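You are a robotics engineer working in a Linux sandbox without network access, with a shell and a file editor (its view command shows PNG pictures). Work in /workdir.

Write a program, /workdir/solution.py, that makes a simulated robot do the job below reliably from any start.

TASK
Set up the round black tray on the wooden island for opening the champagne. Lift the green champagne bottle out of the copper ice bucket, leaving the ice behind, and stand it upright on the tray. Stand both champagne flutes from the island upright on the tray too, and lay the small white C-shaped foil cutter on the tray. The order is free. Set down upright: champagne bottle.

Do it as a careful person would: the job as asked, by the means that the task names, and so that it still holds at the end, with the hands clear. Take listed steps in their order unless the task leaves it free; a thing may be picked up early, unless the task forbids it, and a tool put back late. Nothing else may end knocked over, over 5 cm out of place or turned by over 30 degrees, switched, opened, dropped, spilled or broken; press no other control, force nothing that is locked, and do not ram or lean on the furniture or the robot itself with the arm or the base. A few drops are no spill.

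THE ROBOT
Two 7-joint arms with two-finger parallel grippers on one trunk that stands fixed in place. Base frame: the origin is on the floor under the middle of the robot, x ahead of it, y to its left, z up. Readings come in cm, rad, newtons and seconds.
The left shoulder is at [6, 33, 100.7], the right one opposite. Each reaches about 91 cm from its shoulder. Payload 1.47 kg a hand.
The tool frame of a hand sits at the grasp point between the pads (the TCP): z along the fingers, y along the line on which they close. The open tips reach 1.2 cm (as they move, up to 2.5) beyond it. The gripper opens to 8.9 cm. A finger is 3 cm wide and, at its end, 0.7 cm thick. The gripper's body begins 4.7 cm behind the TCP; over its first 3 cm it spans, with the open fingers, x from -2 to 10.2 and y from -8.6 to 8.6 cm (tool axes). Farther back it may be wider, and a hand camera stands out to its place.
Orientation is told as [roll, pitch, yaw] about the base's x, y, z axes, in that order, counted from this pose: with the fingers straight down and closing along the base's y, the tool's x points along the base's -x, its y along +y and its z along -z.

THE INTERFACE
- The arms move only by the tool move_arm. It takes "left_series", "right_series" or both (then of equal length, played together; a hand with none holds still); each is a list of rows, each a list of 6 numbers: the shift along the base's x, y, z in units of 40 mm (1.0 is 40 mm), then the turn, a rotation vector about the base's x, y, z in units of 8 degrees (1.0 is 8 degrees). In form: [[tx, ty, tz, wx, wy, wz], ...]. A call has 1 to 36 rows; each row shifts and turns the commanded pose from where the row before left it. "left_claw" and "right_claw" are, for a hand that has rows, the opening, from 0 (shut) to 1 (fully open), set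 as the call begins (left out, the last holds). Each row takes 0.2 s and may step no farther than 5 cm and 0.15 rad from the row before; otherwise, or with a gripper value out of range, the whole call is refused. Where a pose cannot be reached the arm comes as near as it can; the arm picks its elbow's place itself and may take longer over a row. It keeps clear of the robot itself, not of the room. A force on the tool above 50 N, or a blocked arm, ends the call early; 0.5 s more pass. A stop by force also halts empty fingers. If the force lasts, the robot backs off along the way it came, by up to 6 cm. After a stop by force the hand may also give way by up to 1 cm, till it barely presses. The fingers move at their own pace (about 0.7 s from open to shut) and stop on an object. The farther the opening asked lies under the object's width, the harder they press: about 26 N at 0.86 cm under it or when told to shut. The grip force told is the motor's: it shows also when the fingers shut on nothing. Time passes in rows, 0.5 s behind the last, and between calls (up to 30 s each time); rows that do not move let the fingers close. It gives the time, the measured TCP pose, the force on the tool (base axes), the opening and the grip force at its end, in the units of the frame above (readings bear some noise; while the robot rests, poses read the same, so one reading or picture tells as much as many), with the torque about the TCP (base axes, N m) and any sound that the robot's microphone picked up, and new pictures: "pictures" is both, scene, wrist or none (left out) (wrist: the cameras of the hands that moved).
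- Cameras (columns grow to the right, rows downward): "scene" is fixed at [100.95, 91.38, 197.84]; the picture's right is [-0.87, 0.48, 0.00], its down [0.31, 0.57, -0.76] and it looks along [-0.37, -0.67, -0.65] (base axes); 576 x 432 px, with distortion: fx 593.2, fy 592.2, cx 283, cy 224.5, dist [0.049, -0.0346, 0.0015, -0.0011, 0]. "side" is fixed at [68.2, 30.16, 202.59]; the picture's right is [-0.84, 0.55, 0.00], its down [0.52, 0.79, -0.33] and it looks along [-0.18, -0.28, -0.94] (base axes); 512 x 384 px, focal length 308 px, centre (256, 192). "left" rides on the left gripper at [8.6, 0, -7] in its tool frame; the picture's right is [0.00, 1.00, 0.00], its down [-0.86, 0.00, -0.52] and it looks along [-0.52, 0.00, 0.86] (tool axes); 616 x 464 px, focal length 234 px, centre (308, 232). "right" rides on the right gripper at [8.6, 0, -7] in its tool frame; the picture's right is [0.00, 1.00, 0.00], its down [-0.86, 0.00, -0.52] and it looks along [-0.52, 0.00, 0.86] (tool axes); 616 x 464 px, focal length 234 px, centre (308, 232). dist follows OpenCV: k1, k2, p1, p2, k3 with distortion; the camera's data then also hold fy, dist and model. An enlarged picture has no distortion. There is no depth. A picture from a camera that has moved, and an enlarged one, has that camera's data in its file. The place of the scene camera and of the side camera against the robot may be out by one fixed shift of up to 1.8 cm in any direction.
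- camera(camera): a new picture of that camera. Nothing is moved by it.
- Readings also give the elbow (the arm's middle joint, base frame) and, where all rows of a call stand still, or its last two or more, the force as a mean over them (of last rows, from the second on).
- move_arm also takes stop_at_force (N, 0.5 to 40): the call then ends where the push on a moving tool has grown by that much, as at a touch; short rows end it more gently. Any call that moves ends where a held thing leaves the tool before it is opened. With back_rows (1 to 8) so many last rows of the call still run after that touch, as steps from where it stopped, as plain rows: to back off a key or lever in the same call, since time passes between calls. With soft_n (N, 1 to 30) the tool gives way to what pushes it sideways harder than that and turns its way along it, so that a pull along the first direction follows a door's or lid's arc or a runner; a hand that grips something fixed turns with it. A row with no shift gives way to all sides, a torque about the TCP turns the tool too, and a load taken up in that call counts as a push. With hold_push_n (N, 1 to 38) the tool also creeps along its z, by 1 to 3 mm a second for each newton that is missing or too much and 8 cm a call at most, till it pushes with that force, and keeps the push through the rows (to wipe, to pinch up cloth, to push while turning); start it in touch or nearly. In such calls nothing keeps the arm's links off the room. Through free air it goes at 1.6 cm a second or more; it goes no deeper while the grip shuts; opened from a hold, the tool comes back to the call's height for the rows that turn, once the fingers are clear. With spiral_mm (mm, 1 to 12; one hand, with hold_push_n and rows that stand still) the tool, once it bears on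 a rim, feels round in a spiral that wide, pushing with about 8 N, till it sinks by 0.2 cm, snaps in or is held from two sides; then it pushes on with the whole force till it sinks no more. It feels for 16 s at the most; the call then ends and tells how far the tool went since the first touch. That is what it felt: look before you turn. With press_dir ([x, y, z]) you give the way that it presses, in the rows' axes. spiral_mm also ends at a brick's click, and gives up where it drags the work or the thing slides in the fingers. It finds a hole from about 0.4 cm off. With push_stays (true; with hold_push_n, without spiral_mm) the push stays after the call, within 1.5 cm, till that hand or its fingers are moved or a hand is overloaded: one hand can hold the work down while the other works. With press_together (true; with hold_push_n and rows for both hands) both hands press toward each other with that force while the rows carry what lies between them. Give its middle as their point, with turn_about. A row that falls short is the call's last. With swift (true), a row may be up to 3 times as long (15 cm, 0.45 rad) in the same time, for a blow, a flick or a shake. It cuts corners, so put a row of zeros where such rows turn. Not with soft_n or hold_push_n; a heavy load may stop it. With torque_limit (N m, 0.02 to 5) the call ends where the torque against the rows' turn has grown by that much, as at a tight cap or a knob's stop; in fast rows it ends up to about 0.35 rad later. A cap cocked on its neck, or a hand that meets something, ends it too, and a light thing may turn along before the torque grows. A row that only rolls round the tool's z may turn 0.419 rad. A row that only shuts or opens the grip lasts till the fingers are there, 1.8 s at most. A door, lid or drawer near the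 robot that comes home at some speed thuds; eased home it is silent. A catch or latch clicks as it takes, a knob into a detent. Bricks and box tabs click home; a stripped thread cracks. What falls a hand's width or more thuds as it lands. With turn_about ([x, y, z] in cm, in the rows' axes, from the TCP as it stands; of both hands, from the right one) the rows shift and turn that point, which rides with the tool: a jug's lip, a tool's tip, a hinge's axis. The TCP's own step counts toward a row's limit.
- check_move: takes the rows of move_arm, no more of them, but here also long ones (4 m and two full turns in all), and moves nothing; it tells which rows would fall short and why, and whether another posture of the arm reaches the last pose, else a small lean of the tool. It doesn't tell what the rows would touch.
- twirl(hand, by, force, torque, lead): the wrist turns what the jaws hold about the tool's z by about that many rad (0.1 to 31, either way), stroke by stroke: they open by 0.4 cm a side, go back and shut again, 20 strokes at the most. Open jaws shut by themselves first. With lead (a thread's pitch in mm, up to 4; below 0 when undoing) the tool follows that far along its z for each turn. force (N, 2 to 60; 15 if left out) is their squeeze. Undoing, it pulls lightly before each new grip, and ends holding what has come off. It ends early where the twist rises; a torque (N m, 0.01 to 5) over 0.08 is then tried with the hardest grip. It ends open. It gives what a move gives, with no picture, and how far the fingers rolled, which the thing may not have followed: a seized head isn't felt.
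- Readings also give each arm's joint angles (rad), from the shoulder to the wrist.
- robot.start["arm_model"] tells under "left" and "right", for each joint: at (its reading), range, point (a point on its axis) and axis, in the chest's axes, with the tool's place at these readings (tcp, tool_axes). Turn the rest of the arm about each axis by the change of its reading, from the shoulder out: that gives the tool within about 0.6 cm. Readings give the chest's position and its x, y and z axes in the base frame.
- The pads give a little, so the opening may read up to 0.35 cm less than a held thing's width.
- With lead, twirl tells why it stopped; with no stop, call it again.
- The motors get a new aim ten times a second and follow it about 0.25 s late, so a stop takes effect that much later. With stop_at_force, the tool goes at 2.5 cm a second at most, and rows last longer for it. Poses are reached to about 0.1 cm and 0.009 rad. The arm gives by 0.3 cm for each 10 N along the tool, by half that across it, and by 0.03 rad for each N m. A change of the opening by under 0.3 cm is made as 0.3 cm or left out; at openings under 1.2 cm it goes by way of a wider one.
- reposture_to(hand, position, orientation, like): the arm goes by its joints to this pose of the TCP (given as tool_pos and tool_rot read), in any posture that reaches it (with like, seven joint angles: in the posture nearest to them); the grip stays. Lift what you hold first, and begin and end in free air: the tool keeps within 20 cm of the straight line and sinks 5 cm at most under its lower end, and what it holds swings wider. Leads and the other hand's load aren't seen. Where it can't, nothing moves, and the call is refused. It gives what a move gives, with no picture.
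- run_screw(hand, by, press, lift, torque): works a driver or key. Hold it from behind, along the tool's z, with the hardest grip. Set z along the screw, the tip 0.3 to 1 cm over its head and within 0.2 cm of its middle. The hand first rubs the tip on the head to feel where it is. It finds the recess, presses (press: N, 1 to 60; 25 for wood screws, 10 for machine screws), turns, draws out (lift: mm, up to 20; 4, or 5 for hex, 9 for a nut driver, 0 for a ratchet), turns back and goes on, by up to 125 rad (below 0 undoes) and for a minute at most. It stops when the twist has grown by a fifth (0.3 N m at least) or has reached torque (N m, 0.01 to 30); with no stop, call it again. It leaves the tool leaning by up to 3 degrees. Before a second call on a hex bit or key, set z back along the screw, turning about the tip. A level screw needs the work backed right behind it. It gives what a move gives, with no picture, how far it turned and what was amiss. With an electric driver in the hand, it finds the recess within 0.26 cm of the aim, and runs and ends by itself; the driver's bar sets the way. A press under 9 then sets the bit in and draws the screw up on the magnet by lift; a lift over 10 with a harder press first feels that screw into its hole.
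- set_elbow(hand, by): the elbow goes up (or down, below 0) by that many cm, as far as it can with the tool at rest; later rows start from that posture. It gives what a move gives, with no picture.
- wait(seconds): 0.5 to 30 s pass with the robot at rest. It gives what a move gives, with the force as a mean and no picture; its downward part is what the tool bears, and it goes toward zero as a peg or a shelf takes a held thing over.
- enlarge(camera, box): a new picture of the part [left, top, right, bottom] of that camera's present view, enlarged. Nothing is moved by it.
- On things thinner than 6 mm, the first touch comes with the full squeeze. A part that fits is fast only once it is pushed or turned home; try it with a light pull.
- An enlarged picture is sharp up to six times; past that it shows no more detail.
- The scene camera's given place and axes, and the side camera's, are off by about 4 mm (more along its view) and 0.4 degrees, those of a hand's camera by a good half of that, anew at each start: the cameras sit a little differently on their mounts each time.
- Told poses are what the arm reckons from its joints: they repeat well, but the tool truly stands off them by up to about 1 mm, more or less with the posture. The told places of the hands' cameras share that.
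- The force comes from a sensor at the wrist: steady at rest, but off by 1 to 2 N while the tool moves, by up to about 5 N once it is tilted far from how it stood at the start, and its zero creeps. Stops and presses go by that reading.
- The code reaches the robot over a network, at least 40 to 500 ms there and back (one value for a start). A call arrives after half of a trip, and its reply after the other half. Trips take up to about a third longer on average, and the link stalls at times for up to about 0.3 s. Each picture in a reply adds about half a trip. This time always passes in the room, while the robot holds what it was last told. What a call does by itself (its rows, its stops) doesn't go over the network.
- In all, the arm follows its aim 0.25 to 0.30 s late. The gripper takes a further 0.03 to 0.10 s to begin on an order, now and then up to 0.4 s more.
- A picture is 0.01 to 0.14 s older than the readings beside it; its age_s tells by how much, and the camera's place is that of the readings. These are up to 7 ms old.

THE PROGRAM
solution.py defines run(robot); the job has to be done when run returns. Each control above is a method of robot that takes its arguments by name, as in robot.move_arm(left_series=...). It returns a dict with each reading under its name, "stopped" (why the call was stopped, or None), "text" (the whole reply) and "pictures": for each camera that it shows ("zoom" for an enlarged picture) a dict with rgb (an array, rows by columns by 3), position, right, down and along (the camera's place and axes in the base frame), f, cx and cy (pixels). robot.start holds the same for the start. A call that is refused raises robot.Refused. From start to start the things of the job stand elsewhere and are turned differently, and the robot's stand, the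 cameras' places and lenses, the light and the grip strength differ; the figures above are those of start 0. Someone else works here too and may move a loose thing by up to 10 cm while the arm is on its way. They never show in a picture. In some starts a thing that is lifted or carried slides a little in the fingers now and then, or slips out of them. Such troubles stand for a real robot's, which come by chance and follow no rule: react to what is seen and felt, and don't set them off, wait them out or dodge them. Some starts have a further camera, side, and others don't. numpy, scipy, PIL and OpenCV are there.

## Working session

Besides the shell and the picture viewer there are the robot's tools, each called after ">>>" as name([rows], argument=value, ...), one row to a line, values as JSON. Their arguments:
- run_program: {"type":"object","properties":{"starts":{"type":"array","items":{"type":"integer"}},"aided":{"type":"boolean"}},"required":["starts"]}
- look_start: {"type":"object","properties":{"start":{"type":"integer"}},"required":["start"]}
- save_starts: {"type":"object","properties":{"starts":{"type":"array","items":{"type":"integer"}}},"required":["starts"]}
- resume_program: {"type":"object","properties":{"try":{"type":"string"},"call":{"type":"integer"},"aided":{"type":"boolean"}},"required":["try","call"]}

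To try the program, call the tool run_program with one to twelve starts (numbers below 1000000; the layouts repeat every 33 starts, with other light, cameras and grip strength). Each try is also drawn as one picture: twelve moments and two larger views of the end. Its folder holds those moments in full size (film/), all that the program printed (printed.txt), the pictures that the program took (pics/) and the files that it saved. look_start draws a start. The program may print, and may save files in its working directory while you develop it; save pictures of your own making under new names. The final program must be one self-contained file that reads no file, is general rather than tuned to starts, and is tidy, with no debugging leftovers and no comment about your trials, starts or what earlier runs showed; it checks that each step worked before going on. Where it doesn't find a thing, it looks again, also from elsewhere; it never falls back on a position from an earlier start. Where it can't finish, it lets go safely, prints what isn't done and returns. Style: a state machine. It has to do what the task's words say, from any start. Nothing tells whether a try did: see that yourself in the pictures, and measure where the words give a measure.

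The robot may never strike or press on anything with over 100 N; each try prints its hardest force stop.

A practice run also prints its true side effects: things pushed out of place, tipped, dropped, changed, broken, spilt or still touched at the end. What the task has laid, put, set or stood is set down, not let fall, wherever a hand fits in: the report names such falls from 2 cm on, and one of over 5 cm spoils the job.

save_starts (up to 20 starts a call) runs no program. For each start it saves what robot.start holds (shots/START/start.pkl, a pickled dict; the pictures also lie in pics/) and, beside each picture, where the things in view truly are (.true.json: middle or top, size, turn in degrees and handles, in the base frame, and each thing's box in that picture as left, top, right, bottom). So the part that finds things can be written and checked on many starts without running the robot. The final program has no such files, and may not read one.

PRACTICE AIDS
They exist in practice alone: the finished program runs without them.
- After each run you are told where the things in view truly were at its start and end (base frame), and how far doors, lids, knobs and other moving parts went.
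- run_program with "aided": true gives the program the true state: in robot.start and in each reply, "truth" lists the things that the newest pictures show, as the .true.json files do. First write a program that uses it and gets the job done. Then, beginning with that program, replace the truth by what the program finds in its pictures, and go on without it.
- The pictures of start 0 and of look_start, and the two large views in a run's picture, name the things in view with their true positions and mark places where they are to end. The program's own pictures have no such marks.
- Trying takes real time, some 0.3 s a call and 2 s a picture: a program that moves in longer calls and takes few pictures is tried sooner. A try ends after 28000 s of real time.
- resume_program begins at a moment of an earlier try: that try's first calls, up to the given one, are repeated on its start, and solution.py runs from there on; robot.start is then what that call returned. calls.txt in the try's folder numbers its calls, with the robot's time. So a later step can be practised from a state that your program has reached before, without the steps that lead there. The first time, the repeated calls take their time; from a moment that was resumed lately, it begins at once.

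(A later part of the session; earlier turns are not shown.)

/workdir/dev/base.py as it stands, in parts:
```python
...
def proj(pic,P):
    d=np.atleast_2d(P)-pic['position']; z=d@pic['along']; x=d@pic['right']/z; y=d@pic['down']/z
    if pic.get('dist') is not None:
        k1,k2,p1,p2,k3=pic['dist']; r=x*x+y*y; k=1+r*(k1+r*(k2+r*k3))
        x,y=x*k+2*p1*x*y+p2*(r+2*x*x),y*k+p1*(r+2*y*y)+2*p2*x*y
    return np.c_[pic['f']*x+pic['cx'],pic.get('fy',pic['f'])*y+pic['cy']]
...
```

View /tmp/v/a.png

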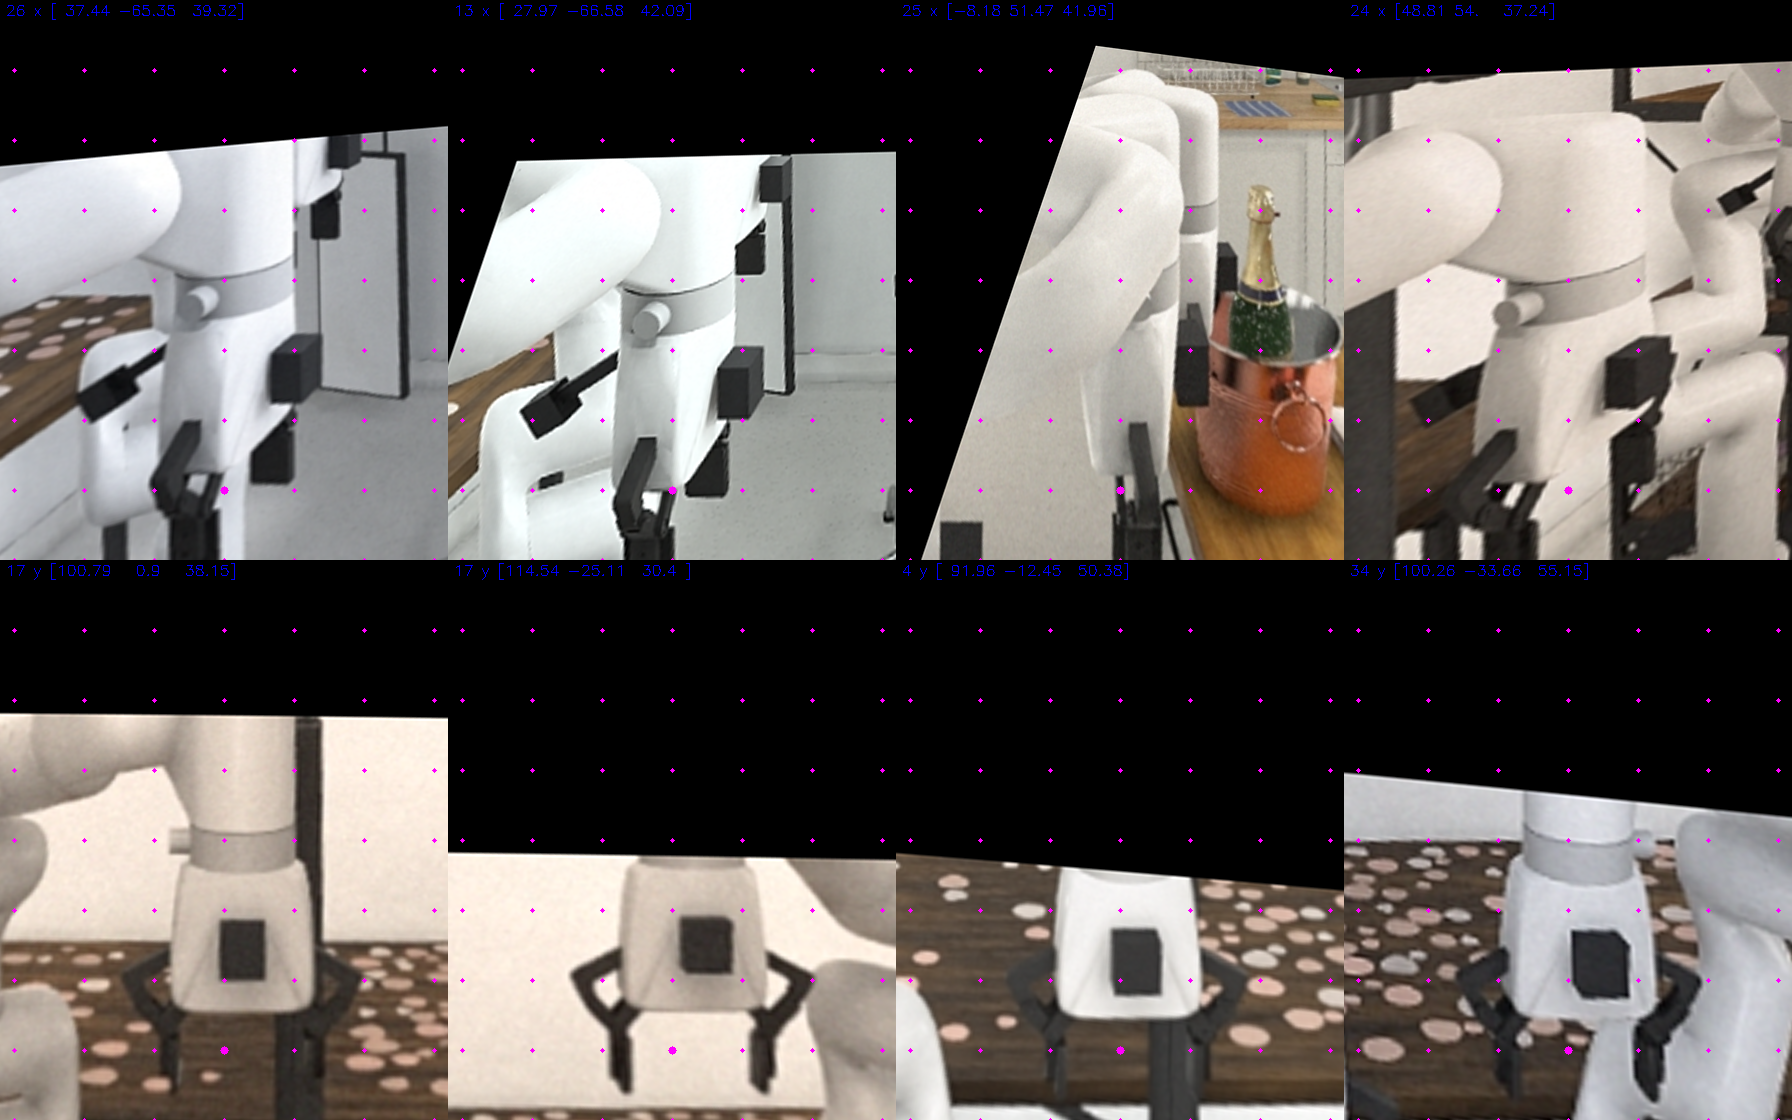

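```bash
cd /workdir; cat > dev/v1.py <<'E'
import os, sys, pickle, time
import cv2
import numpy as np
from scipy.spatial.transform import Rotation
np.set_printoptions(precision=2, suppress=True, linewidth=200)

UPPER_ARM, FOREARM = 29.8, 35.1
WRIST_BACK, WRIST_ASIDE = 24.7, 7.6
FULL_GAP = 8.9
DOWN = np.pi / 2

def unit(v):
    return v / np.maximum(np.linalg.norm(v, axis=-1, keepdims=True), 1e-9)

def heading(v):
    v = np.asarray(v)
    return np.arctan2(v[..., 1], v[..., 0])

def direction(angle):
    return np.stack([np.cos(angle), np.sin(angle)], -1)

def wrapped(angle):
    return (angle + np.pi) % (2 * np.pi) - np.pi

def tool_axes(pose):
    azimuth, pitch = pose[..., 3], pose[..., 4]
    z = np.stack([np.cos(azimuth) * np.cos(pitch), np.sin(azimuth) * np.cos(pitch), -np.sin(pitch)], -1)
    y = np.stack([np.sin(azimuth), -np.cos(azimuth), np.zeros_like(azimuth)], -1)
    return np.stack([np.cross(y, z), y, z], -1)

def shifted(pose, ahead=0.0, up=0.0):
    out = np.array(pose, float)
    out[..., :2] += ahead * direction(out[..., 3])
    out[..., 2] += up
    return out

class Link:
    def __init__(self, robot):
        self.robot, self.now = robot, robot.start
        self.log = []; self.tag = 'start'; self.truth = []
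        self.note(robot.start)
    def note(self, reply):
        if reply.get('pictures'):
            self.truth = reply.get('truth') or self.truth
            for c, p in reply['pictures'].items():
                q = dict(p, cam=c, tag=self.tag, truth=reply.get('truth'), now={k: v for k, v in self.now.items() if k.startswith(('left_', 'right_', 'clock')) and 'joints allow' not in k})
                q['png'] = cv2.imencode('.png', q.pop('rgb'))[1]
                self.log.append(q)
    def call(self, name, **arguments):
        reply = getattr(self.robot, name)(**arguments)
        if 'clock' in reply:
            self.now = reply
            r = reply
            extra = [l[:150] for l in r['text'].split('\n') if not l.startswith(('left_', 'right_', 'chest', 'clock')) and 'joints allow' not in l]
            for h in ('left', 'right'):
                if h + '_series' in arguments:
                    print(f"  [{self.tag}] t={r['clock']} {h[0]} p={r[h+'_tool_pos']} F={r[h+'_ft_force']} T={r[h+'_wrist_torque']} gap={r[h+'_finger_gap']} g={r[h+'_gripper_force']} q={np.array(r[h+'_joint angles'])} {extra or ''}")
        self.note(reply)
        return reply

class Arm:
    def __init__(self, link, hand):
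        self.link, self.hand = link, hand
        model = link.now['arm_model'][hand]
        self.shoulder = np.add(link.now['chest position'], model['point'][1])
        self.side = np.sign(self.shoulder[1])
        self.azimuth = self.bearing(self.read('tool_pos')) + model['at'][6] * model['axis'][6][2]
    def read(self, name):
        return np.array(self.link.now[f'{self.hand}_{name}'], float)
    def bearing(self, point):
        return heading(np.asarray(point)[..., :2] - self.shoulder[:2])
    def axes(self):
        return Rotation.from_euler('xyz', self.read('tool_rot')).as_matrix() @ np.diag([-1.0, 1.0, -1.0])
    def pose(self):
        x, y, z = self.axes().T
        self.azimuth += wrapped(np.arctan2(y[0], -y[1]) - self.azimuth)
        return np.r_[self.read('tool_pos'), self.azimuth, np.arctan2(-z[2], x[2])]
    def wrist(self, poses):
        along = tool_axes(poses)[..., 2]
        flange = poses[..., :3] - WRIST_BACK * along
        bearing = self.bearing(poses)
        hinge = np.stack([np.sin(bearing), -np.cos(bearing), np.zeros_like(bearing)], -1)
        return flange - WRIST_ASIDE * unit(np.cross(hinge, along)), hinge
    def stretch(self, poses):
        return np.linalg.norm(self.wrist(poses)[0] - self.shoulder, axis=-1)
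    def body(self, poses, gap):
        half = gap / 2
        pairs = [(half + 0.3, 0.5, 1.7), (half + 1.3, -3.0, 2.0), (half + 2.7, -6.2, 1.8), (2.5, -7.7, 3.2), (1.5, -12.0, 4.3)]
        hand = np.array([(0, s * y, z, r) for y, z, r in pairs for s in (-1, 1)]
                        + [(-4.5, 0, -10.8, 3.0), (8.4, 0, -7.5, 2.8), (0, 0, -17, 4.5), (0, 0, -21.5, 4.5), (0, 0, -26, 4.8)])
        centres = poses[..., None, :3] + np.einsum('...ij,kj->...ki', tool_axes(poses), hand[:, :3])
        wrist, hinge = self.wrist(poses)
        span = wrist - self.shoulder
        length = np.clip(np.linalg.norm(span, axis=-1, keepdims=True), 12, UPPER_ARM + FOREARM)
        foot = (UPPER_ARM ** 2 - FOREARM ** 2 + length ** 2) / (2 * length)
        elbow = self.shoulder + foot * unit(span) + np.sqrt(np.maximum(UPPER_ARM ** 2 - foot ** 2, 0)) * unit(np.cross(hinge, span))
        links = [wrist + k * (elbow - wrist) + s * 4.0 * hinge for k in (0, 0.2, 0.45, 0.7, 1) for s in (-1, 1)]
        return np.concatenate([centres, np.stack(links, -2)], -2), np.r_[hand[:, 3], np.full(len(links), 5.0)]
    def rows(self, waypoints, step):
        path = np.vstack([self.pose()] + list(waypoints))
        moves = np.diff(path, axis=0)
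        cost = np.maximum(np.linalg.norm(moves[:, :3], axis=1) / step, np.linalg.norm(moves[:, 3:], axis=1) / (0.04 * step))
        marks = np.r_[0, np.cumsum(cost + 1e-6)]
        count = int(np.ceil(marks[-1])) + 2
        pace = np.minimum(np.minimum(np.arange(1, count + 1), np.arange(count, 0, -1)), 3)
        at = np.r_[0, np.cumsum(pace)] / pace.sum() * marks[-1]
        poses = np.stack([np.interp(at, marks, column) for column in path.T], -1)
        axes = tool_axes(poses)
        axes[0] = self.axes()
        turns = Rotation.from_matrix(axes[1:] @ axes[:-1].transpose(0, 2, 1)).as_rotvec()
        return np.c_[np.diff(poses[:, :3], axis=0) / 4.0, np.degrees(turns) / 8.0]
    def move(self, *waypoints, step=3.0, **options):
        rows = self.rows(waypoints, step)
        for first in range(0, len(rows), 36):
            reply = self.link.call('move_arm', **{f'{self.hand}_series': rows[first:first + 36].tolist()}, **options)
            self.pose()
            if reply['stopped']:
                return reply['stopped']
    def grip(self, gap):
        self.link.call('move_arm', **{f'{self.hand}_series': [[0.0] * 6] * 3, f'{self.hand}_claw': float(np.clip(gap / FULL_GAP, 0, 1))})
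        return float(self.read('finger_gap'))

def clearance(centres, radii, posts):
    posts = np.asarray(posts, float).reshape(-1, 4)
    aside = np.linalg.norm(centres[..., None, :2] - posts[:, :2], axis=-1) - posts[:, 2]
    above = centres[..., None, 2] - posts[:, 3]
    distance = np.hypot(np.maximum(aside, 0), np.maximum(above, 0)) + np.minimum(np.maximum(aside, above), 0)
    return (distance - radii[:, None]).min(axis=(-1, -2), initial=50.0)

class Thing:
    def __init__(self, kind, place, yaw=0.0):
        self.kind, self.place, self.yaw, self.done = kind, np.array(place, float), yaw, False
    def posts(self):
        x, y, z = self.place
        return [(x, y, r, z + h) for r, h in POSTS[self.kind]]

POSTS = {'flute': [(3.2, 28.6), (3.7, 1.0)], 'bottle': [(4.5, 15.0), (3.2, 19.0), (2.3, 32.4)], 'bucket': [(12.5, 22.5)], 'cutter': []}
SPOTS = {'bottle': [(2.5, -9.5)], 'flute': [(8.5, 4.0), (-1.0, 10.8)], 'cutter': [(-10.5, -1.0)]}
FOOT = {'bottle': 4.4, 'flute': 3.7, 'cutter': 4.2}
GRIP_HEIGHT = {'bottle': 25.3, 'flute': 25.0, 'cutter': 2.45}
WIDTH = {'bottle': 3.5, 'flute': 5.6, 'cutter': 4.7}
PITCHES = {'bottle': (0.2, 0.3, 0.1), 'flute': (0.6, 0.75, 0.45, 0.9, 0.35, 0.25, 0.15), 'cutter': (DOWN,)}
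AHEAD = {'bottle': 0.3, 'flute': 0.5, 'cutter': 0.0}

class Job:
    def __init__(self, robot):
        self.link = Link(robot)
        self.left, self.right = Arm(self.link, 'left'), Arm(self.link, 'right')
        self.things = []
    def look(self, *cams):
        for c in cams:
            self.link.call('camera', camera=c)
    def truth(self, kind):
        out = []
        for t in self.link.truth:
            if t['name'] == {'flute': 'champagne flute', 'bottle': 'champagne bottle', 'tray': 'round tray'}.get(kind):
                out.append(Thing(kind, t['centre'][:2] + t['foot_top_z'][:1]))
                out[-1].tilt = t['tilt']
            if kind == 'cutter' and t['name'] == 'foil cutter':
                a = np.radians(t['yaw'])
                out.append(Thing(kind, np.r_[t['centre'][:2] + 1.2 * direction(a - DOWN) + 0.4 * direction(a), t['foot_top_z'][0]], a))
                out[-1].tilt = t['tilt']
        return out
    def refind(self, thing):
        found = self.truth(thing.kind)
        if not found:
            print('NOT SEEN', thing.kind); return 0.0
        best = min(found, key=lambda t: np.linalg.norm(t.place - thing.place))
        moved = np.linalg.norm(best.place - thing.place)
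        if moved > 0.3 or best.tilt > 1: print('MOVED', self.link.tag, thing.kind, thing.place, best.place, 'tilt', best.tilt)
        thing.place, thing.yaw = best.place, best.yaw
        return moved
    def posts(self, but=None):
        return [p for t in self.things + [self.bucket] if t is not but for p in t.posts()]
    def hazard(self, arm, poses, gap, but=None, load=None):
        centres, radii = arm.body(poses, gap)
        if load is not None and load.kind != 'cutter':
            below = np.arange(0.0, GRIP_HEIGHT[load.kind] - 3, 3.5)
            centres = np.concatenate([centres, poses[..., None, :3] - below[:, None] * [0, 0, 1]], -2)
            radii = np.r_[radii, np.full(len(below), FOOT[load.kind])]
        room = clearance(centres, radii, self.posts(but))
        stretch = arm.stretch(poses)
        return (np.maximum(5 - room, 0) ** 2 * 0.2 + 30 * np.maximum(1 - room, 0)
                + 0.05 * np.maximum(stretch - 60, 0) ** 2 + 50 * np.maximum(stretch - 64.6, 0)
                + 0.03 * np.maximum(27 - stretch, 0) ** 2 + 10 * np.maximum(17 - stretch, 0)), room
    def travel(self, arm, goal, load=None, step=3.0):
        start = arm.pose()
        rng = np.random.default_rng(0)
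        gap = float(arm.read('finger_gap'))
        vias = np.array([start + (goal - start) * k for k in (1 / 3, 2 / 3)])
        spread = np.array([10, 10, 0, 0.2, 0]) if load else np.array([10, 10, 8, 0.2, 0.15])
        t = np.linspace(0, 1, 9)[:, None]
        for scale in (1.0, 1.0, 0.6, 0.4, 0.25):
            tries = vias + scale * spread * rng.normal(size=(60, 2, 5))
            tries[0] = vias
            tries[..., 2] = np.maximum(tries[..., 2], min(start[2], goal[2]))
            tries[..., 4] = np.clip(tries[..., 4], 0.05, DOWN)
            paths = np.concatenate([np.broadcast_to(start, (60, 1, 5)), tries, np.broadcast_to(goal, (60, 1, 5))], 1)
            poses = (paths[:, :-1, None] + np.diff(paths, axis=1)[:, :, None] * t).reshape(60, -1, 5)
            hazard, room = self.hazard(arm, poses, gap, load, load)
            cost = hazard.max(1) + 2 * hazard.mean(1) + 0.03 * np.linalg.norm(np.diff(paths, axis=1) * [1, 1, 1, 15, 15], axis=2).sum(1)
            best = cost.argmin()
            vias = tries[best]
        print('  travel room %.1f hazard %.1f' % (room[best].min(), hazard[best].max()), vias.ravel(), goal)
        return arm.move(*vias, goal, step=step)
    def grasp_pose(self, kind, place, azimuth, pitch):
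        pose = np.stack(np.broadcast_arrays(place[..., 0], place[..., 1], place[..., 2] + GRIP_HEIGHT[kind], azimuth, pitch), -1).astype(float)
        pose[..., :3] -= AHEAD[kind] * tool_axes(pose)[..., 2]
        return pose
    def stand_off(self, kind, pose):
        if kind == 'bottle': return shifted(pose, -9.0, 2.0)
        if kind == 'cutter': return shifted(pose, 0, 7.0)
        out = np.array(pose); k = np.clip((0.6 - pose[..., 4]) / 0.4, 0, 1)
        out[..., :2] -= (4.0 + 4.0 * k)[..., None] * direction(pose[..., 3]); out[..., 2] += 7.5 - 3 * k
        return out
    def spot(self, thing):
        u = unit(self.tray[:2] - self.left.shoulder[:2])
        a, b = SPOTS[thing.kind][sum(t.done and t.kind == thing.kind for t in self.things)]
        return np.r_[self.tray[:2] + a * u + b * np.array([-u[1], u[0]]), self.tray[2] + 0.4]
    def plan_grasp(self, arm, thing):
        bearing = arm.bearing(thing.place)
        offsets = wrapped(thing.yaw + np.array([0, np.pi]) - bearing) if thing.kind == 'cutter' else np.arange(-8, 9) * 0.15
        pitches = np.array(PITCHES[thing.kind])
        offset, pitch = [a.ravel() for a in np.meshgrid(offsets, pitches)]
        poses = self.grasp_pose(thing.kind, thing.place, bearing + offset, pitch)
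        spot = self.spot(thing)
        there = self.grasp_pose(thing.kind, spot + [0, 0, 4], arm.bearing(spot), pitch)
        h1, room = self.hazard(arm, poses, FULL_GAP, thing)
        cost = (h1 + self.hazard(arm, self.stand_off(thing.kind, poses), FULL_GAP, thing)[0]
                + self.hazard(arm, shifted(poses, 0, 17 if thing.kind == 'bottle' else 4), FULL_GAP, thing)[0] * 0.3
                + self.hazard(arm, there, FULL_GAP, thing)[0] + (0.3 if thing.kind == 'cutter' else 3) * offset ** 2 + 4 * (pitch - pitches[0]) ** 2)
        best = cost.argmin()
        print('  plan', thing.kind, poses[best], 'cost %.1f room %.1f stretch %.1f' % (cost[best], room[best], arm.stretch(poses[best])))
        return cost[best], poses[best]
    def both(self, left, right, step=3.0):
        a, b = self.left.rows(left, step), self.right.rows(right, step)
        n = max(len(a), len(b))
        a, b = [np.vstack([r, np.zeros((n - len(r), 6))]) for r in (a, b)]
        for i in range(0, n, 36):
            self.link.call('move_arm', left_series=a[i:i + 36].tolist(), right_series=b[i:i + 36].tolist())
            self.left.pose(), self.right.pose()
    def zoom(self, cam, pts):
        sys.path.insert(0, '/workdir/dev')
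        from base import proj
        pic = [p for p in self.link.log if p['cam'] == cam][-1]
        uv = proj(pic, np.array(pts, float)); H, W = cv2.imdecode(pic['png'], 1).shape[:2]
        lo, hi = np.maximum(uv.min(0), 0), np.minimum(uv.max(0), [W, H])
        tag = self.link.tag; self.link.tag += ':' + cam
        self.link.call('enlarge', camera=cam, box=[int(v) for v in np.r_[lo, hi]])
        self.link.tag = tag
    def run(self):
        L = self.link
        self.tray = self.truth('tray')[0].place
        self.things = self.truth('bottle') + self.truth('flute') + self.truth('cutter')
        self.bucket = Thing('bucket', np.r_[self.things[0].place[:2], self.tray[2]])
        L.tag = 'unfold'
        def unfold(arm):
            p = arm.pose()
            return [np.r_[p[:2] * 0.9 + 0.1 * arm.shoulder[:2], 130.5, p[3:]], np.r_[33, 30 * arm.side, 131, p[3:]]]
        self.both(unfold(self.left), unfold(self.right), 3.5)
        self.both([np.array([33, 30, 131, 0, DOWN]), np.array([36, 28, 138, -0.2, 0.6])], [np.array([33, -30, 131, 0, DOWN]), np.array([36, -28, 138, 0.35, 0.6])], 3.5)
        L.tag = 'survey'
        self.look('left', 'right', 'scene')
        box = [(self.tray[0] + a, self.tray[1] + b, z) for a in (-25, 30) for b in (15, 48) for z in (88, 117)]
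        self.zoom('scene', box)
        if 'side' in L.robot.start['pictures']:
            self.look('side'); self.zoom('side', box)
        L.tag = 'survey2'
        self.both([np.array([55, 26, 136, -0.1, 0.6])], [np.array([45, -15, 138, 0.5, 0.6])])
        self.look('left', 'right')
        self.left.move(np.array([36, 28, 138, -0.45, 0.6]))
        while True:
            todo = [t for t in self.things if not t.done]
            if not todo: break
            todo = [t for t in todo if t.kind == todo[0].kind]
            arm = self.right if todo[0].kind == 'bottle' else self.left
            thing = min(todo, key=lambda t: self.plan_grasp(arm, t)[0] + 0.05 * np.linalg.norm(t.place[:2] - arm.shoulder[:2]))
            kind = thing.kind; other = self.left if arm is self.right else self.right
            thing.tries = getattr(thing, 'tries', 0) + 1
            if thing.tries > 3: thing.done = True; continue
            for _ in range(3):
                L.tag = kind + ' standoff'
                pose = self.plan_grasp(arm, thing)[1]
                self.travel(arm, self.stand_off(kind, pose))
                self.look(arm.hand)
                moved = [self.refind(t) if (t is thing or (not t.done and any(np.linalg.norm(f.place - t.place) < 10.5 for f in self.truth(t.kind)))) else 0 for t in self.things]
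                if max(moved) < 1: break
            L.tag = kind + ' around'
            pose = self.grasp_pose(kind, thing.place, pose[3], pose[4])
            arm.move(pose, step=2.0)
            self.look(arm.hand)
            if self.refind(thing) > 0.6:
                arm.move(self.stand_off(kind, pose), step=2.0); continue
            L.tag = kind + ' grip'
            arm.grip(WIDTH[kind] - 1.2)
            self.look(arm.hand)
            L.tag = kind + ' lift'
            stop = arm.move(shifted(pose, 0, 17.0 if kind == 'bottle' else 4.3), step=1.5)
            self.look(arm.hand)
            def held():
                f = min(self.truth(kind) or [None], key=lambda t: 0 if t is None else np.linalg.norm(t.place[:2] - arm.pose()[:2]))
                if f is not None: print('  INHAND', L.tag, f.place + [0, 0, GRIP_HEIGHT[kind]] - arm.pose()[:3], 'tilt', f.tilt)
                return f is not None and np.linalg.norm(f.place + [0, 0, GRIP_HEIGHT[kind]] - arm.pose()[:3]) < 3
            def lost():
                print('LOST', kind, L.tag, L.truth)
                L.tag = kind + ' lost'
                arm.grip(FULL_GAP); self.look(arm.hand, other.hand, 'scene'); print('LOST2', L.truth)
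                arm.move(self.stand_off(kind, arm.pose())); self.look(arm.hand); self.refind(thing)
            if not held() or stop:
                lost(); continue
            L.tag = kind + ' tray'
            self.look(other.hand)
            tray = self.truth('tray')
            if tray and np.linalg.norm(tray[0].place - self.tray) > 0.3:
                print('MOVED tray', self.tray, tray[0].place, L.truth); self.tray = tray[0].place
            L.tag = kind + ' carry'
            spot = self.spot(thing)
            offset = np.arange(-10, 11) * (0.25 if kind == 'cutter' else 0.1)
            poses = self.grasp_pose(kind, spot, arm.bearing(spot) + offset, pose[4])
            h, room = self.hazard(arm, poses, WIDTH[kind] + 2.2, thing)
            cost = h + self.hazard(arm, self.stand_off(kind, poses), WIDTH[kind] + 2.2, thing)[0] + (0.3 if kind == 'cutter' else 3) * offset ** 2
            down = poses[cost.argmin()]
            print('  place', down, 'room %.1f stretch %.1f' % (room[cost.argmin()], arm.stretch(down)))
            over = np.r_[down[:2], arm.pose()[2], down[3:]]
            stop = self.travel(arm, over, thing, 2.5)
            if not stop and kind == 'bottle': stop = arm.move(shifted(down, 0, 3.5), step=2.5)
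            self.look(arm.hand)
            if not held() or stop:
                lost(); continue
            L.tag = kind + ' down'
            arm.move(shifted(down, 0, -1.5), step=0.3, stop_at_force=10 if kind == 'bottle' else 3)
            print('  touch at', arm.pose()[2] - down[2])
            arm.grip(WIDTH[kind] + 3)
            L.tag = kind + ' placed'
            arm.move(self.stand_off(kind, arm.pose()), step=2.0)
            self.look(arm.hand)
            thing.place, thing.done = spot, True
            self.refind(thing)
            arm.grip(FULL_GAP)
            if kind == 'bottle':
                L.tag = 'park'
                self.travel(arm, np.array([38, -25, 138, heading(self.tray[:2] - [38, -25]), 0.6]))
        L.tag = 'final'
        self.travel(self.left, np.array([36, 28, 134, heading(self.tray[:2] - [36, 28]), 0.6]))
        self.look('left', 'right', 'scene')

def run(robot):
    job = Job(robot)
    try:
        job.run()
    finally:
        pickle.dump(job.link.log, open('log.pkl', 'wb'))
E
cp dev/v1.py solution.py
```

```text
(no output)
```

>>> run_program(starts=[12,23], aided=true)

```text
start 12: the program ran to its end; ended at 133 s after 82 calls; force stops 0; side effects: none; picture: runs/007_start12/film.png
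truly, at the start (base frame, cm): champagne bottle middle [57.1, -44.0, 112.0], turned 90.0 degrees; round tray middle [69.0, -5.0, 89.2], turned 90.0 degrees; foil cutter middle [47.5, 8.7, 88.6], turned 72.0 degrees; champagne flute middle [67.2, 34.4, 102.3], turned 170.0 degrees; champagne flute middle [94.7, 24.8, 102.3], turned -127.0 degrees; foil hood middle [57.6, -43.9, 127.3], turned 90.0 degrees; right bucket ring handle middle [58.0, -32.2, 103.3], turned to 0.1 degrees (shut 0.0, open 150.0)
truly, at the end (base frame, cm): champagne bottle middle [66.8, -14.1, 103.4], turned 122.0 degrees; round tray middle [69.0, -5.0, 89.2], turned 90.0 degrees; foil cutter middle [59.5, -1.7, 89.0], turned 162.0 degrees; champagne flute middle [78.3, -5.8, 102.7], turned 122.0 degrees; champagne flute middle [73.8, 4.6, 102.7], turned -151.0 degrees; foil hood middle [67.1, -13.8, 118.7], turned 122.0 degrees; right bucket ring handle middle [58.0, -32.2, 103.3], turned to 0.1 degrees (shut 0.0, open 150.0)
truly, parts that move: right bucket ring handle turns from 0 (shut) to 150 (open) degrees: 0.1 at the start, 0.1 to 0.1 on the way, 0.1 at the end; left bucket ring handle turns from 0 (shut) to 150 (open) degrees: -0.1 at the start, -0.1 to -0.1 on the way, -0.1 at the end; foil cutter jaw turns from 0 (shut) to 22 (open) degrees: -0 at the start, -0 to 22 on the way, -0 at the end; right island drawer slides from 0 (shut) to 330 (open) mm: 0 at the start, 0 to 0 on the way, 0 at the end
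8 g=0.1 q=[-0.62  0.13  0.91  2.06 -0.55 -0.35  0.37] 
  plan cutter [48.76  8.71 90.45 -1.88  1.57] cost 2.5 room 13.3 stretch 44.0
  plan cutter [48.76  8.71 90.45 -1.88  1.57] cost 2.5 room 13.3 stretch 44.0
  travel room 4.2 hazard 0.1 [ 60.73   8.65 111.32  -0.96   0.69  54.75   8.68 104.38  -1.42   1.13] [48.76  8.71 97.45 -1.88  1.57]
  [cutter standoff] t=106.2 l p=[48.81, 8.81, 97.48] F=[0.3, -0.4, -0.1] T=[0.07, 0.04, 0.01] gap=8.88 g=0.1 q=[-0.77  0.85  1.7   1.88 -0.85  1.47 -0.77] 
  [cutter around] t=108.3 l p=[48.77, 8.61, 90.43] F=[0.1, 0.1, -0.4] T=[-0.01, 0.01, 0.0] gap=8.88 g=0.0 q=[-0.74  0.91  1.58  1.98 -0.94  1.34 -0.72] 
  [cutter grip] t=110.3 l p=[48.72, 8.61, 90.48] F=[0.3, -0.6, 0.2] T=[0.08, 0.05, 0.0] gap=4.71 g=27.3 q=[-0.74  0.91  1.58  1.98 -0.94  1.34 -0.72] ['heard: thud']
  [cutter lift] t=112.3 l p=[48.78, 8.74, 94.73] F=[0.3, -0.1, -0.9] T=[0.03, 0.05, -0.01] gap=4.71 g=27.9 q=[-0.76  0.87  1.66  1.92 -0.89  1.42 -0.74] 
  INHAND cutter lift [ 0.36 -0.67 -0.08] tilt 0
  place [59.49 -0.43 90.85 -0.31  1.57] room 3.8 stretch 57.4
  travel room 3.8 hazard 0.3 [49.72  6.68 94.73 -1.39  1.57 54.17  4.19 94.73 -0.75  1.57] [59.49 -0.43 94.73 -0.31  1.57]
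  [cutter carry] t=117.2 l p=[59.52, -0.5, 94.65] F=[-0.2, -0.1, -0.5] T=[0.02, -0.02, 0.0] gap=4.71 g=27.8 q=[-0.08  0.85  1.08  1.26 -0.74  1.44  0.62] 
  INHAND cutter carry [0.71 0.34 0.  ] tilt 0
  [cutter down] t=121.4 l p=[59.54, -0.45, 90.87] F=[0.1, 0.0, 0.1] T=[-0.03, 0.0, -0.01] gap=4.71 g=28.1 q=[-0.11  0.9   1.08  1.32 -0.78  1.36  0.64] ["stopped in row 16 (left hand): the force on the tool changed by as much as was asked; the commanded pose now lies on the row's line, as far along as t"]
  touch at 0.01999999999999602
  [cutter down] t=123.2 l p=[59.54, -0.44, 90.87] F=[-0.1, 0.1, -0.3] T=[-0.01, -0.01, -0.01] gap=7.71 g=0.2 q=[-0.11  0.9   1.08  1.32 -0.78  1.36  0.64] 
  [cutter placed] t=125.0 l p=[59.54, -0.45, 97.88] F=[0.2, -0.3, -0.5] T=[0.06, 0.03, -0.02] gap=7.71 g=0.0 q=[-0.05  0.83  1.09  1.17 -0.71  1.51  0.59] 
  [cutter placed] t=126.8 l p=[59.54, -0.46, 97.87] F=[0.2, -0.2, -0.4] T=[0.04, 0.03, -0.01] gap=8.88 g=0.1 q=[-0.05  0.83  1.09  1.17 -0.71  1.51  0.59] 
  travel room 3.9 hazard 0.2 [ 51.69   9.03 109.91  -0.47   1.25  43.85  18.51 121.96  -0.63   0.92] [ 36.    28.   134.    -0.79   0.6 ]
  [final] t=131.6 l p=[35.95, 27.97, 134.04] F=[0.1, -0.7, -0.9] T=[0.01, -0.07, 0.06] gap=8.88 g=0.1 q=[-1.64  1.32  2.77  2.01 -0.72  1.42  0.16]

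start 23: the program ran to its end; ended at 152 s after 111 calls; force stops 0; side effects: bar tray was pushed out of place; picture: runs/007_start23/film.png
truly, at the start (base frame, cm): champagne bottle middle [37.1, -49.0, 112.0], turned 90.0 degrees; round tray middle [49.0, -10.0, 89.2], turned 90.0 degrees; foil cutter middle [27.4, -2.4, 88.6], turned 79.0 degrees; champagne flute middle [32.7, 17.8, 102.3], turned -158.0 degrees; champagne flute middle [75.2, 14.4, 102.3], turned 67.0 degrees; right bucket ring handle middle [38.1, -37.2, 103.3], turned to 0.1 degrees (shut 0.0, open 150.0); foil hood middle [37.6, -48.9, 127.3], turned 90.0 degrees; foil cutter jaw middle [30.3, -3.4, 88.6], turned to -0.0 degrees (shut 0.0, open 22.0); ice cube middle [32.9, -45.1, 94.8], turned -168.0 degrees; copper ice bucket middle [37.2, -49.3, 99.3], turned 86.0 degrees; ice cube middle [31.0, -49.1, 93.6], turned 99.0 degrees
truly, at the end (base frame, cm): champagne bottle middle [37.3, -11.4, 103.4], turned 94.0 degrees; round tray middle [45.0, -5.5, 89.2], turned 105.0 degrees; foil cutter middle [29.5, 7.8, 88.6], turned 83.0 degrees; champagne flute middle [54.4, -6.4, 102.7], turned -155.0 degrees; champagne flute middle [49.7, 4.3, 102.7], turned 56.0 degrees; foil hood middle [37.8, -11.2, 118.7], turned 94.0 degrees; right bucket ring handle middle [38.1, -37.2, 103.3], turned to 0.1 degrees (shut 0.0, open 150.0)
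truly, parts that move: right bucket ring handle turns from 0 (shut) to 150 (open) degrees: 0.1 at the start, 0.1 to 0.1 on the way, 0.1 at the end; foil cutter jaw turns from 0 (shut) to 22 (open) degrees: -0 at the start, -0 to 22 on the way, -0 at the end
: 0, 'foot_top_z': [88.4, 117.0]}, {'name': 'foil cutter jaw', 'centre': [32.4, 7.0, 88.6], 'moves': 'turns', 'axis': [0.0, 0.0, 1.0], 'pivot': [30.4, 5.4, 88.6], 'now': -0.0, 'shut_open': [0.0, 22.0]}, {'name': 'foil hood', 'centre': [37.8, -11.2, 118.7], 'size': [4.0, 4.8, 4.3], 'yaw': 94.0, 'tilt': 0, 'foot_top_z': [116.5, 120.8]}, {'name': 'right bucket ring handle', 'centre': [38.1, -37.2, 103.3], 'handles': [[38.1, -37.2, 99.9]], 'moves': 'turns', 'axis': [1.0, -0.07, 0.0], 'pivot': [38.1, -37.2, 106.7], 'now': 0.1, 'shut_open': [0.0, 150.0]}]
  [cutter lost] t=144.9 l p=[31.1, 7.51, 93.63] F=[0.2, 0.1, 0.2] T=[0.0, 0.04, 0.0] gap=8.87 g=0.1 q=[ 0.32 -0.37  0.45  2.47  0.18  1.03 -1.17] 
LOST2 [{'name': 'champagne bottle', 'centre': [37.3, -11.4, 103.4], 'size': [8.8, 8.8, 30.0], 'yaw': 94.0, 'tilt': 0, 'foot_top_z': [88.4, 118.4]}, {'name': 'round tray', 'centre': [45.0, -5.5, 89.2], 'size': [35.0, 35.0, 2.4], 'yaw': 105.0, 'tilt': 0, 'foot_top_z': [88.0, 90.4]}, {'name': 'foil cutter', 'centre': [29.5, 7.8, 88.6], 'size': [5.6, 3.5, 1.1], 'yaw': 83.0, 'tilt': 0, 'foot_top_z': [88.0, 89.1]}, {'name': 'champagne flute', 'centre': [54.4, -6.4, 102.7], 'size': [7.4, 7.4, 28.6], 'yaw': -155.0, 'tilt': 0, 'foot_top_z': [88.4, 117.0]}, {'name': 'champagne flute', 'centre': [49.7, 4.3, 102.7], 'size': [7.4, 7.4, 28.6], 'yaw': 56.0, 'tilt': 0, 'foot_top_z': [88.4, 117.0]}, {'name': 'foil cutter jaw', 'centre': [32.4, 7.0, 88.6], 'moves': 'turns', 'axis': [0.0, 0.0, 1.0], 'pivot': [30.4, 5.4, 88.6], 'now': -0.0, 'shut_open':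 [0.0, 22.0]}, {'name': 'foil hood', 'centre': [37.8, -11.2, 118.7], 'size': [4.0, 4.8, 4.3], 'yaw': 94.0, 'tilt': 0, 'foot_top_z': [116.5, 120.8]}, {'name': 'right bucket ring handle', 'centre': [38.1, -37.2, 103.3], 'handles': [[38.1, -37.2, 99.9]], 'moves': 'turns', 'axis': [1.0, -0.07, 0.0], 'pivot': [38.1, -37.2, 106.7], 'now': 0.1, 'shut_open': [0.0, 150.0]}]
  [cutter lost] t=147.0 l p=[31.1, 7.57, 100.65] F=[0.3, 0.1, 0.0] T=[0.01, 0.04, 0.0] gap=8.87 g=0.1 q=[ 0.29 -0.44  0.43  2.31  0.18  1.25 -1.19] 
MOVED cutter lost cutter [31.46  7.2  88.  ] [30.74  8.05 88.  ] tilt 0
  plan cutter [30.74  8.05 90.45 -1.69  1.57] cost 1.9 room 9.9 stretch 31.1
  travel room 10.9 hazard 0.0 [ 32.73  14.38 111.77  -1.64   1.25  34.37  21.19 122.88  -1.47   0.93] [ 36.    28.   134.    -1.29   0.6 ]
  [final] t=151.1 l p=[35.98, 27.98, 134.0] F=[0.4, 0.2, 0.5] T=[0.05, -0.02, -0.07] gap=8.87 g=0.0 q=[ 0.2  -0.58 -0.43  1.77  0.74  1.73 -1.27]
```

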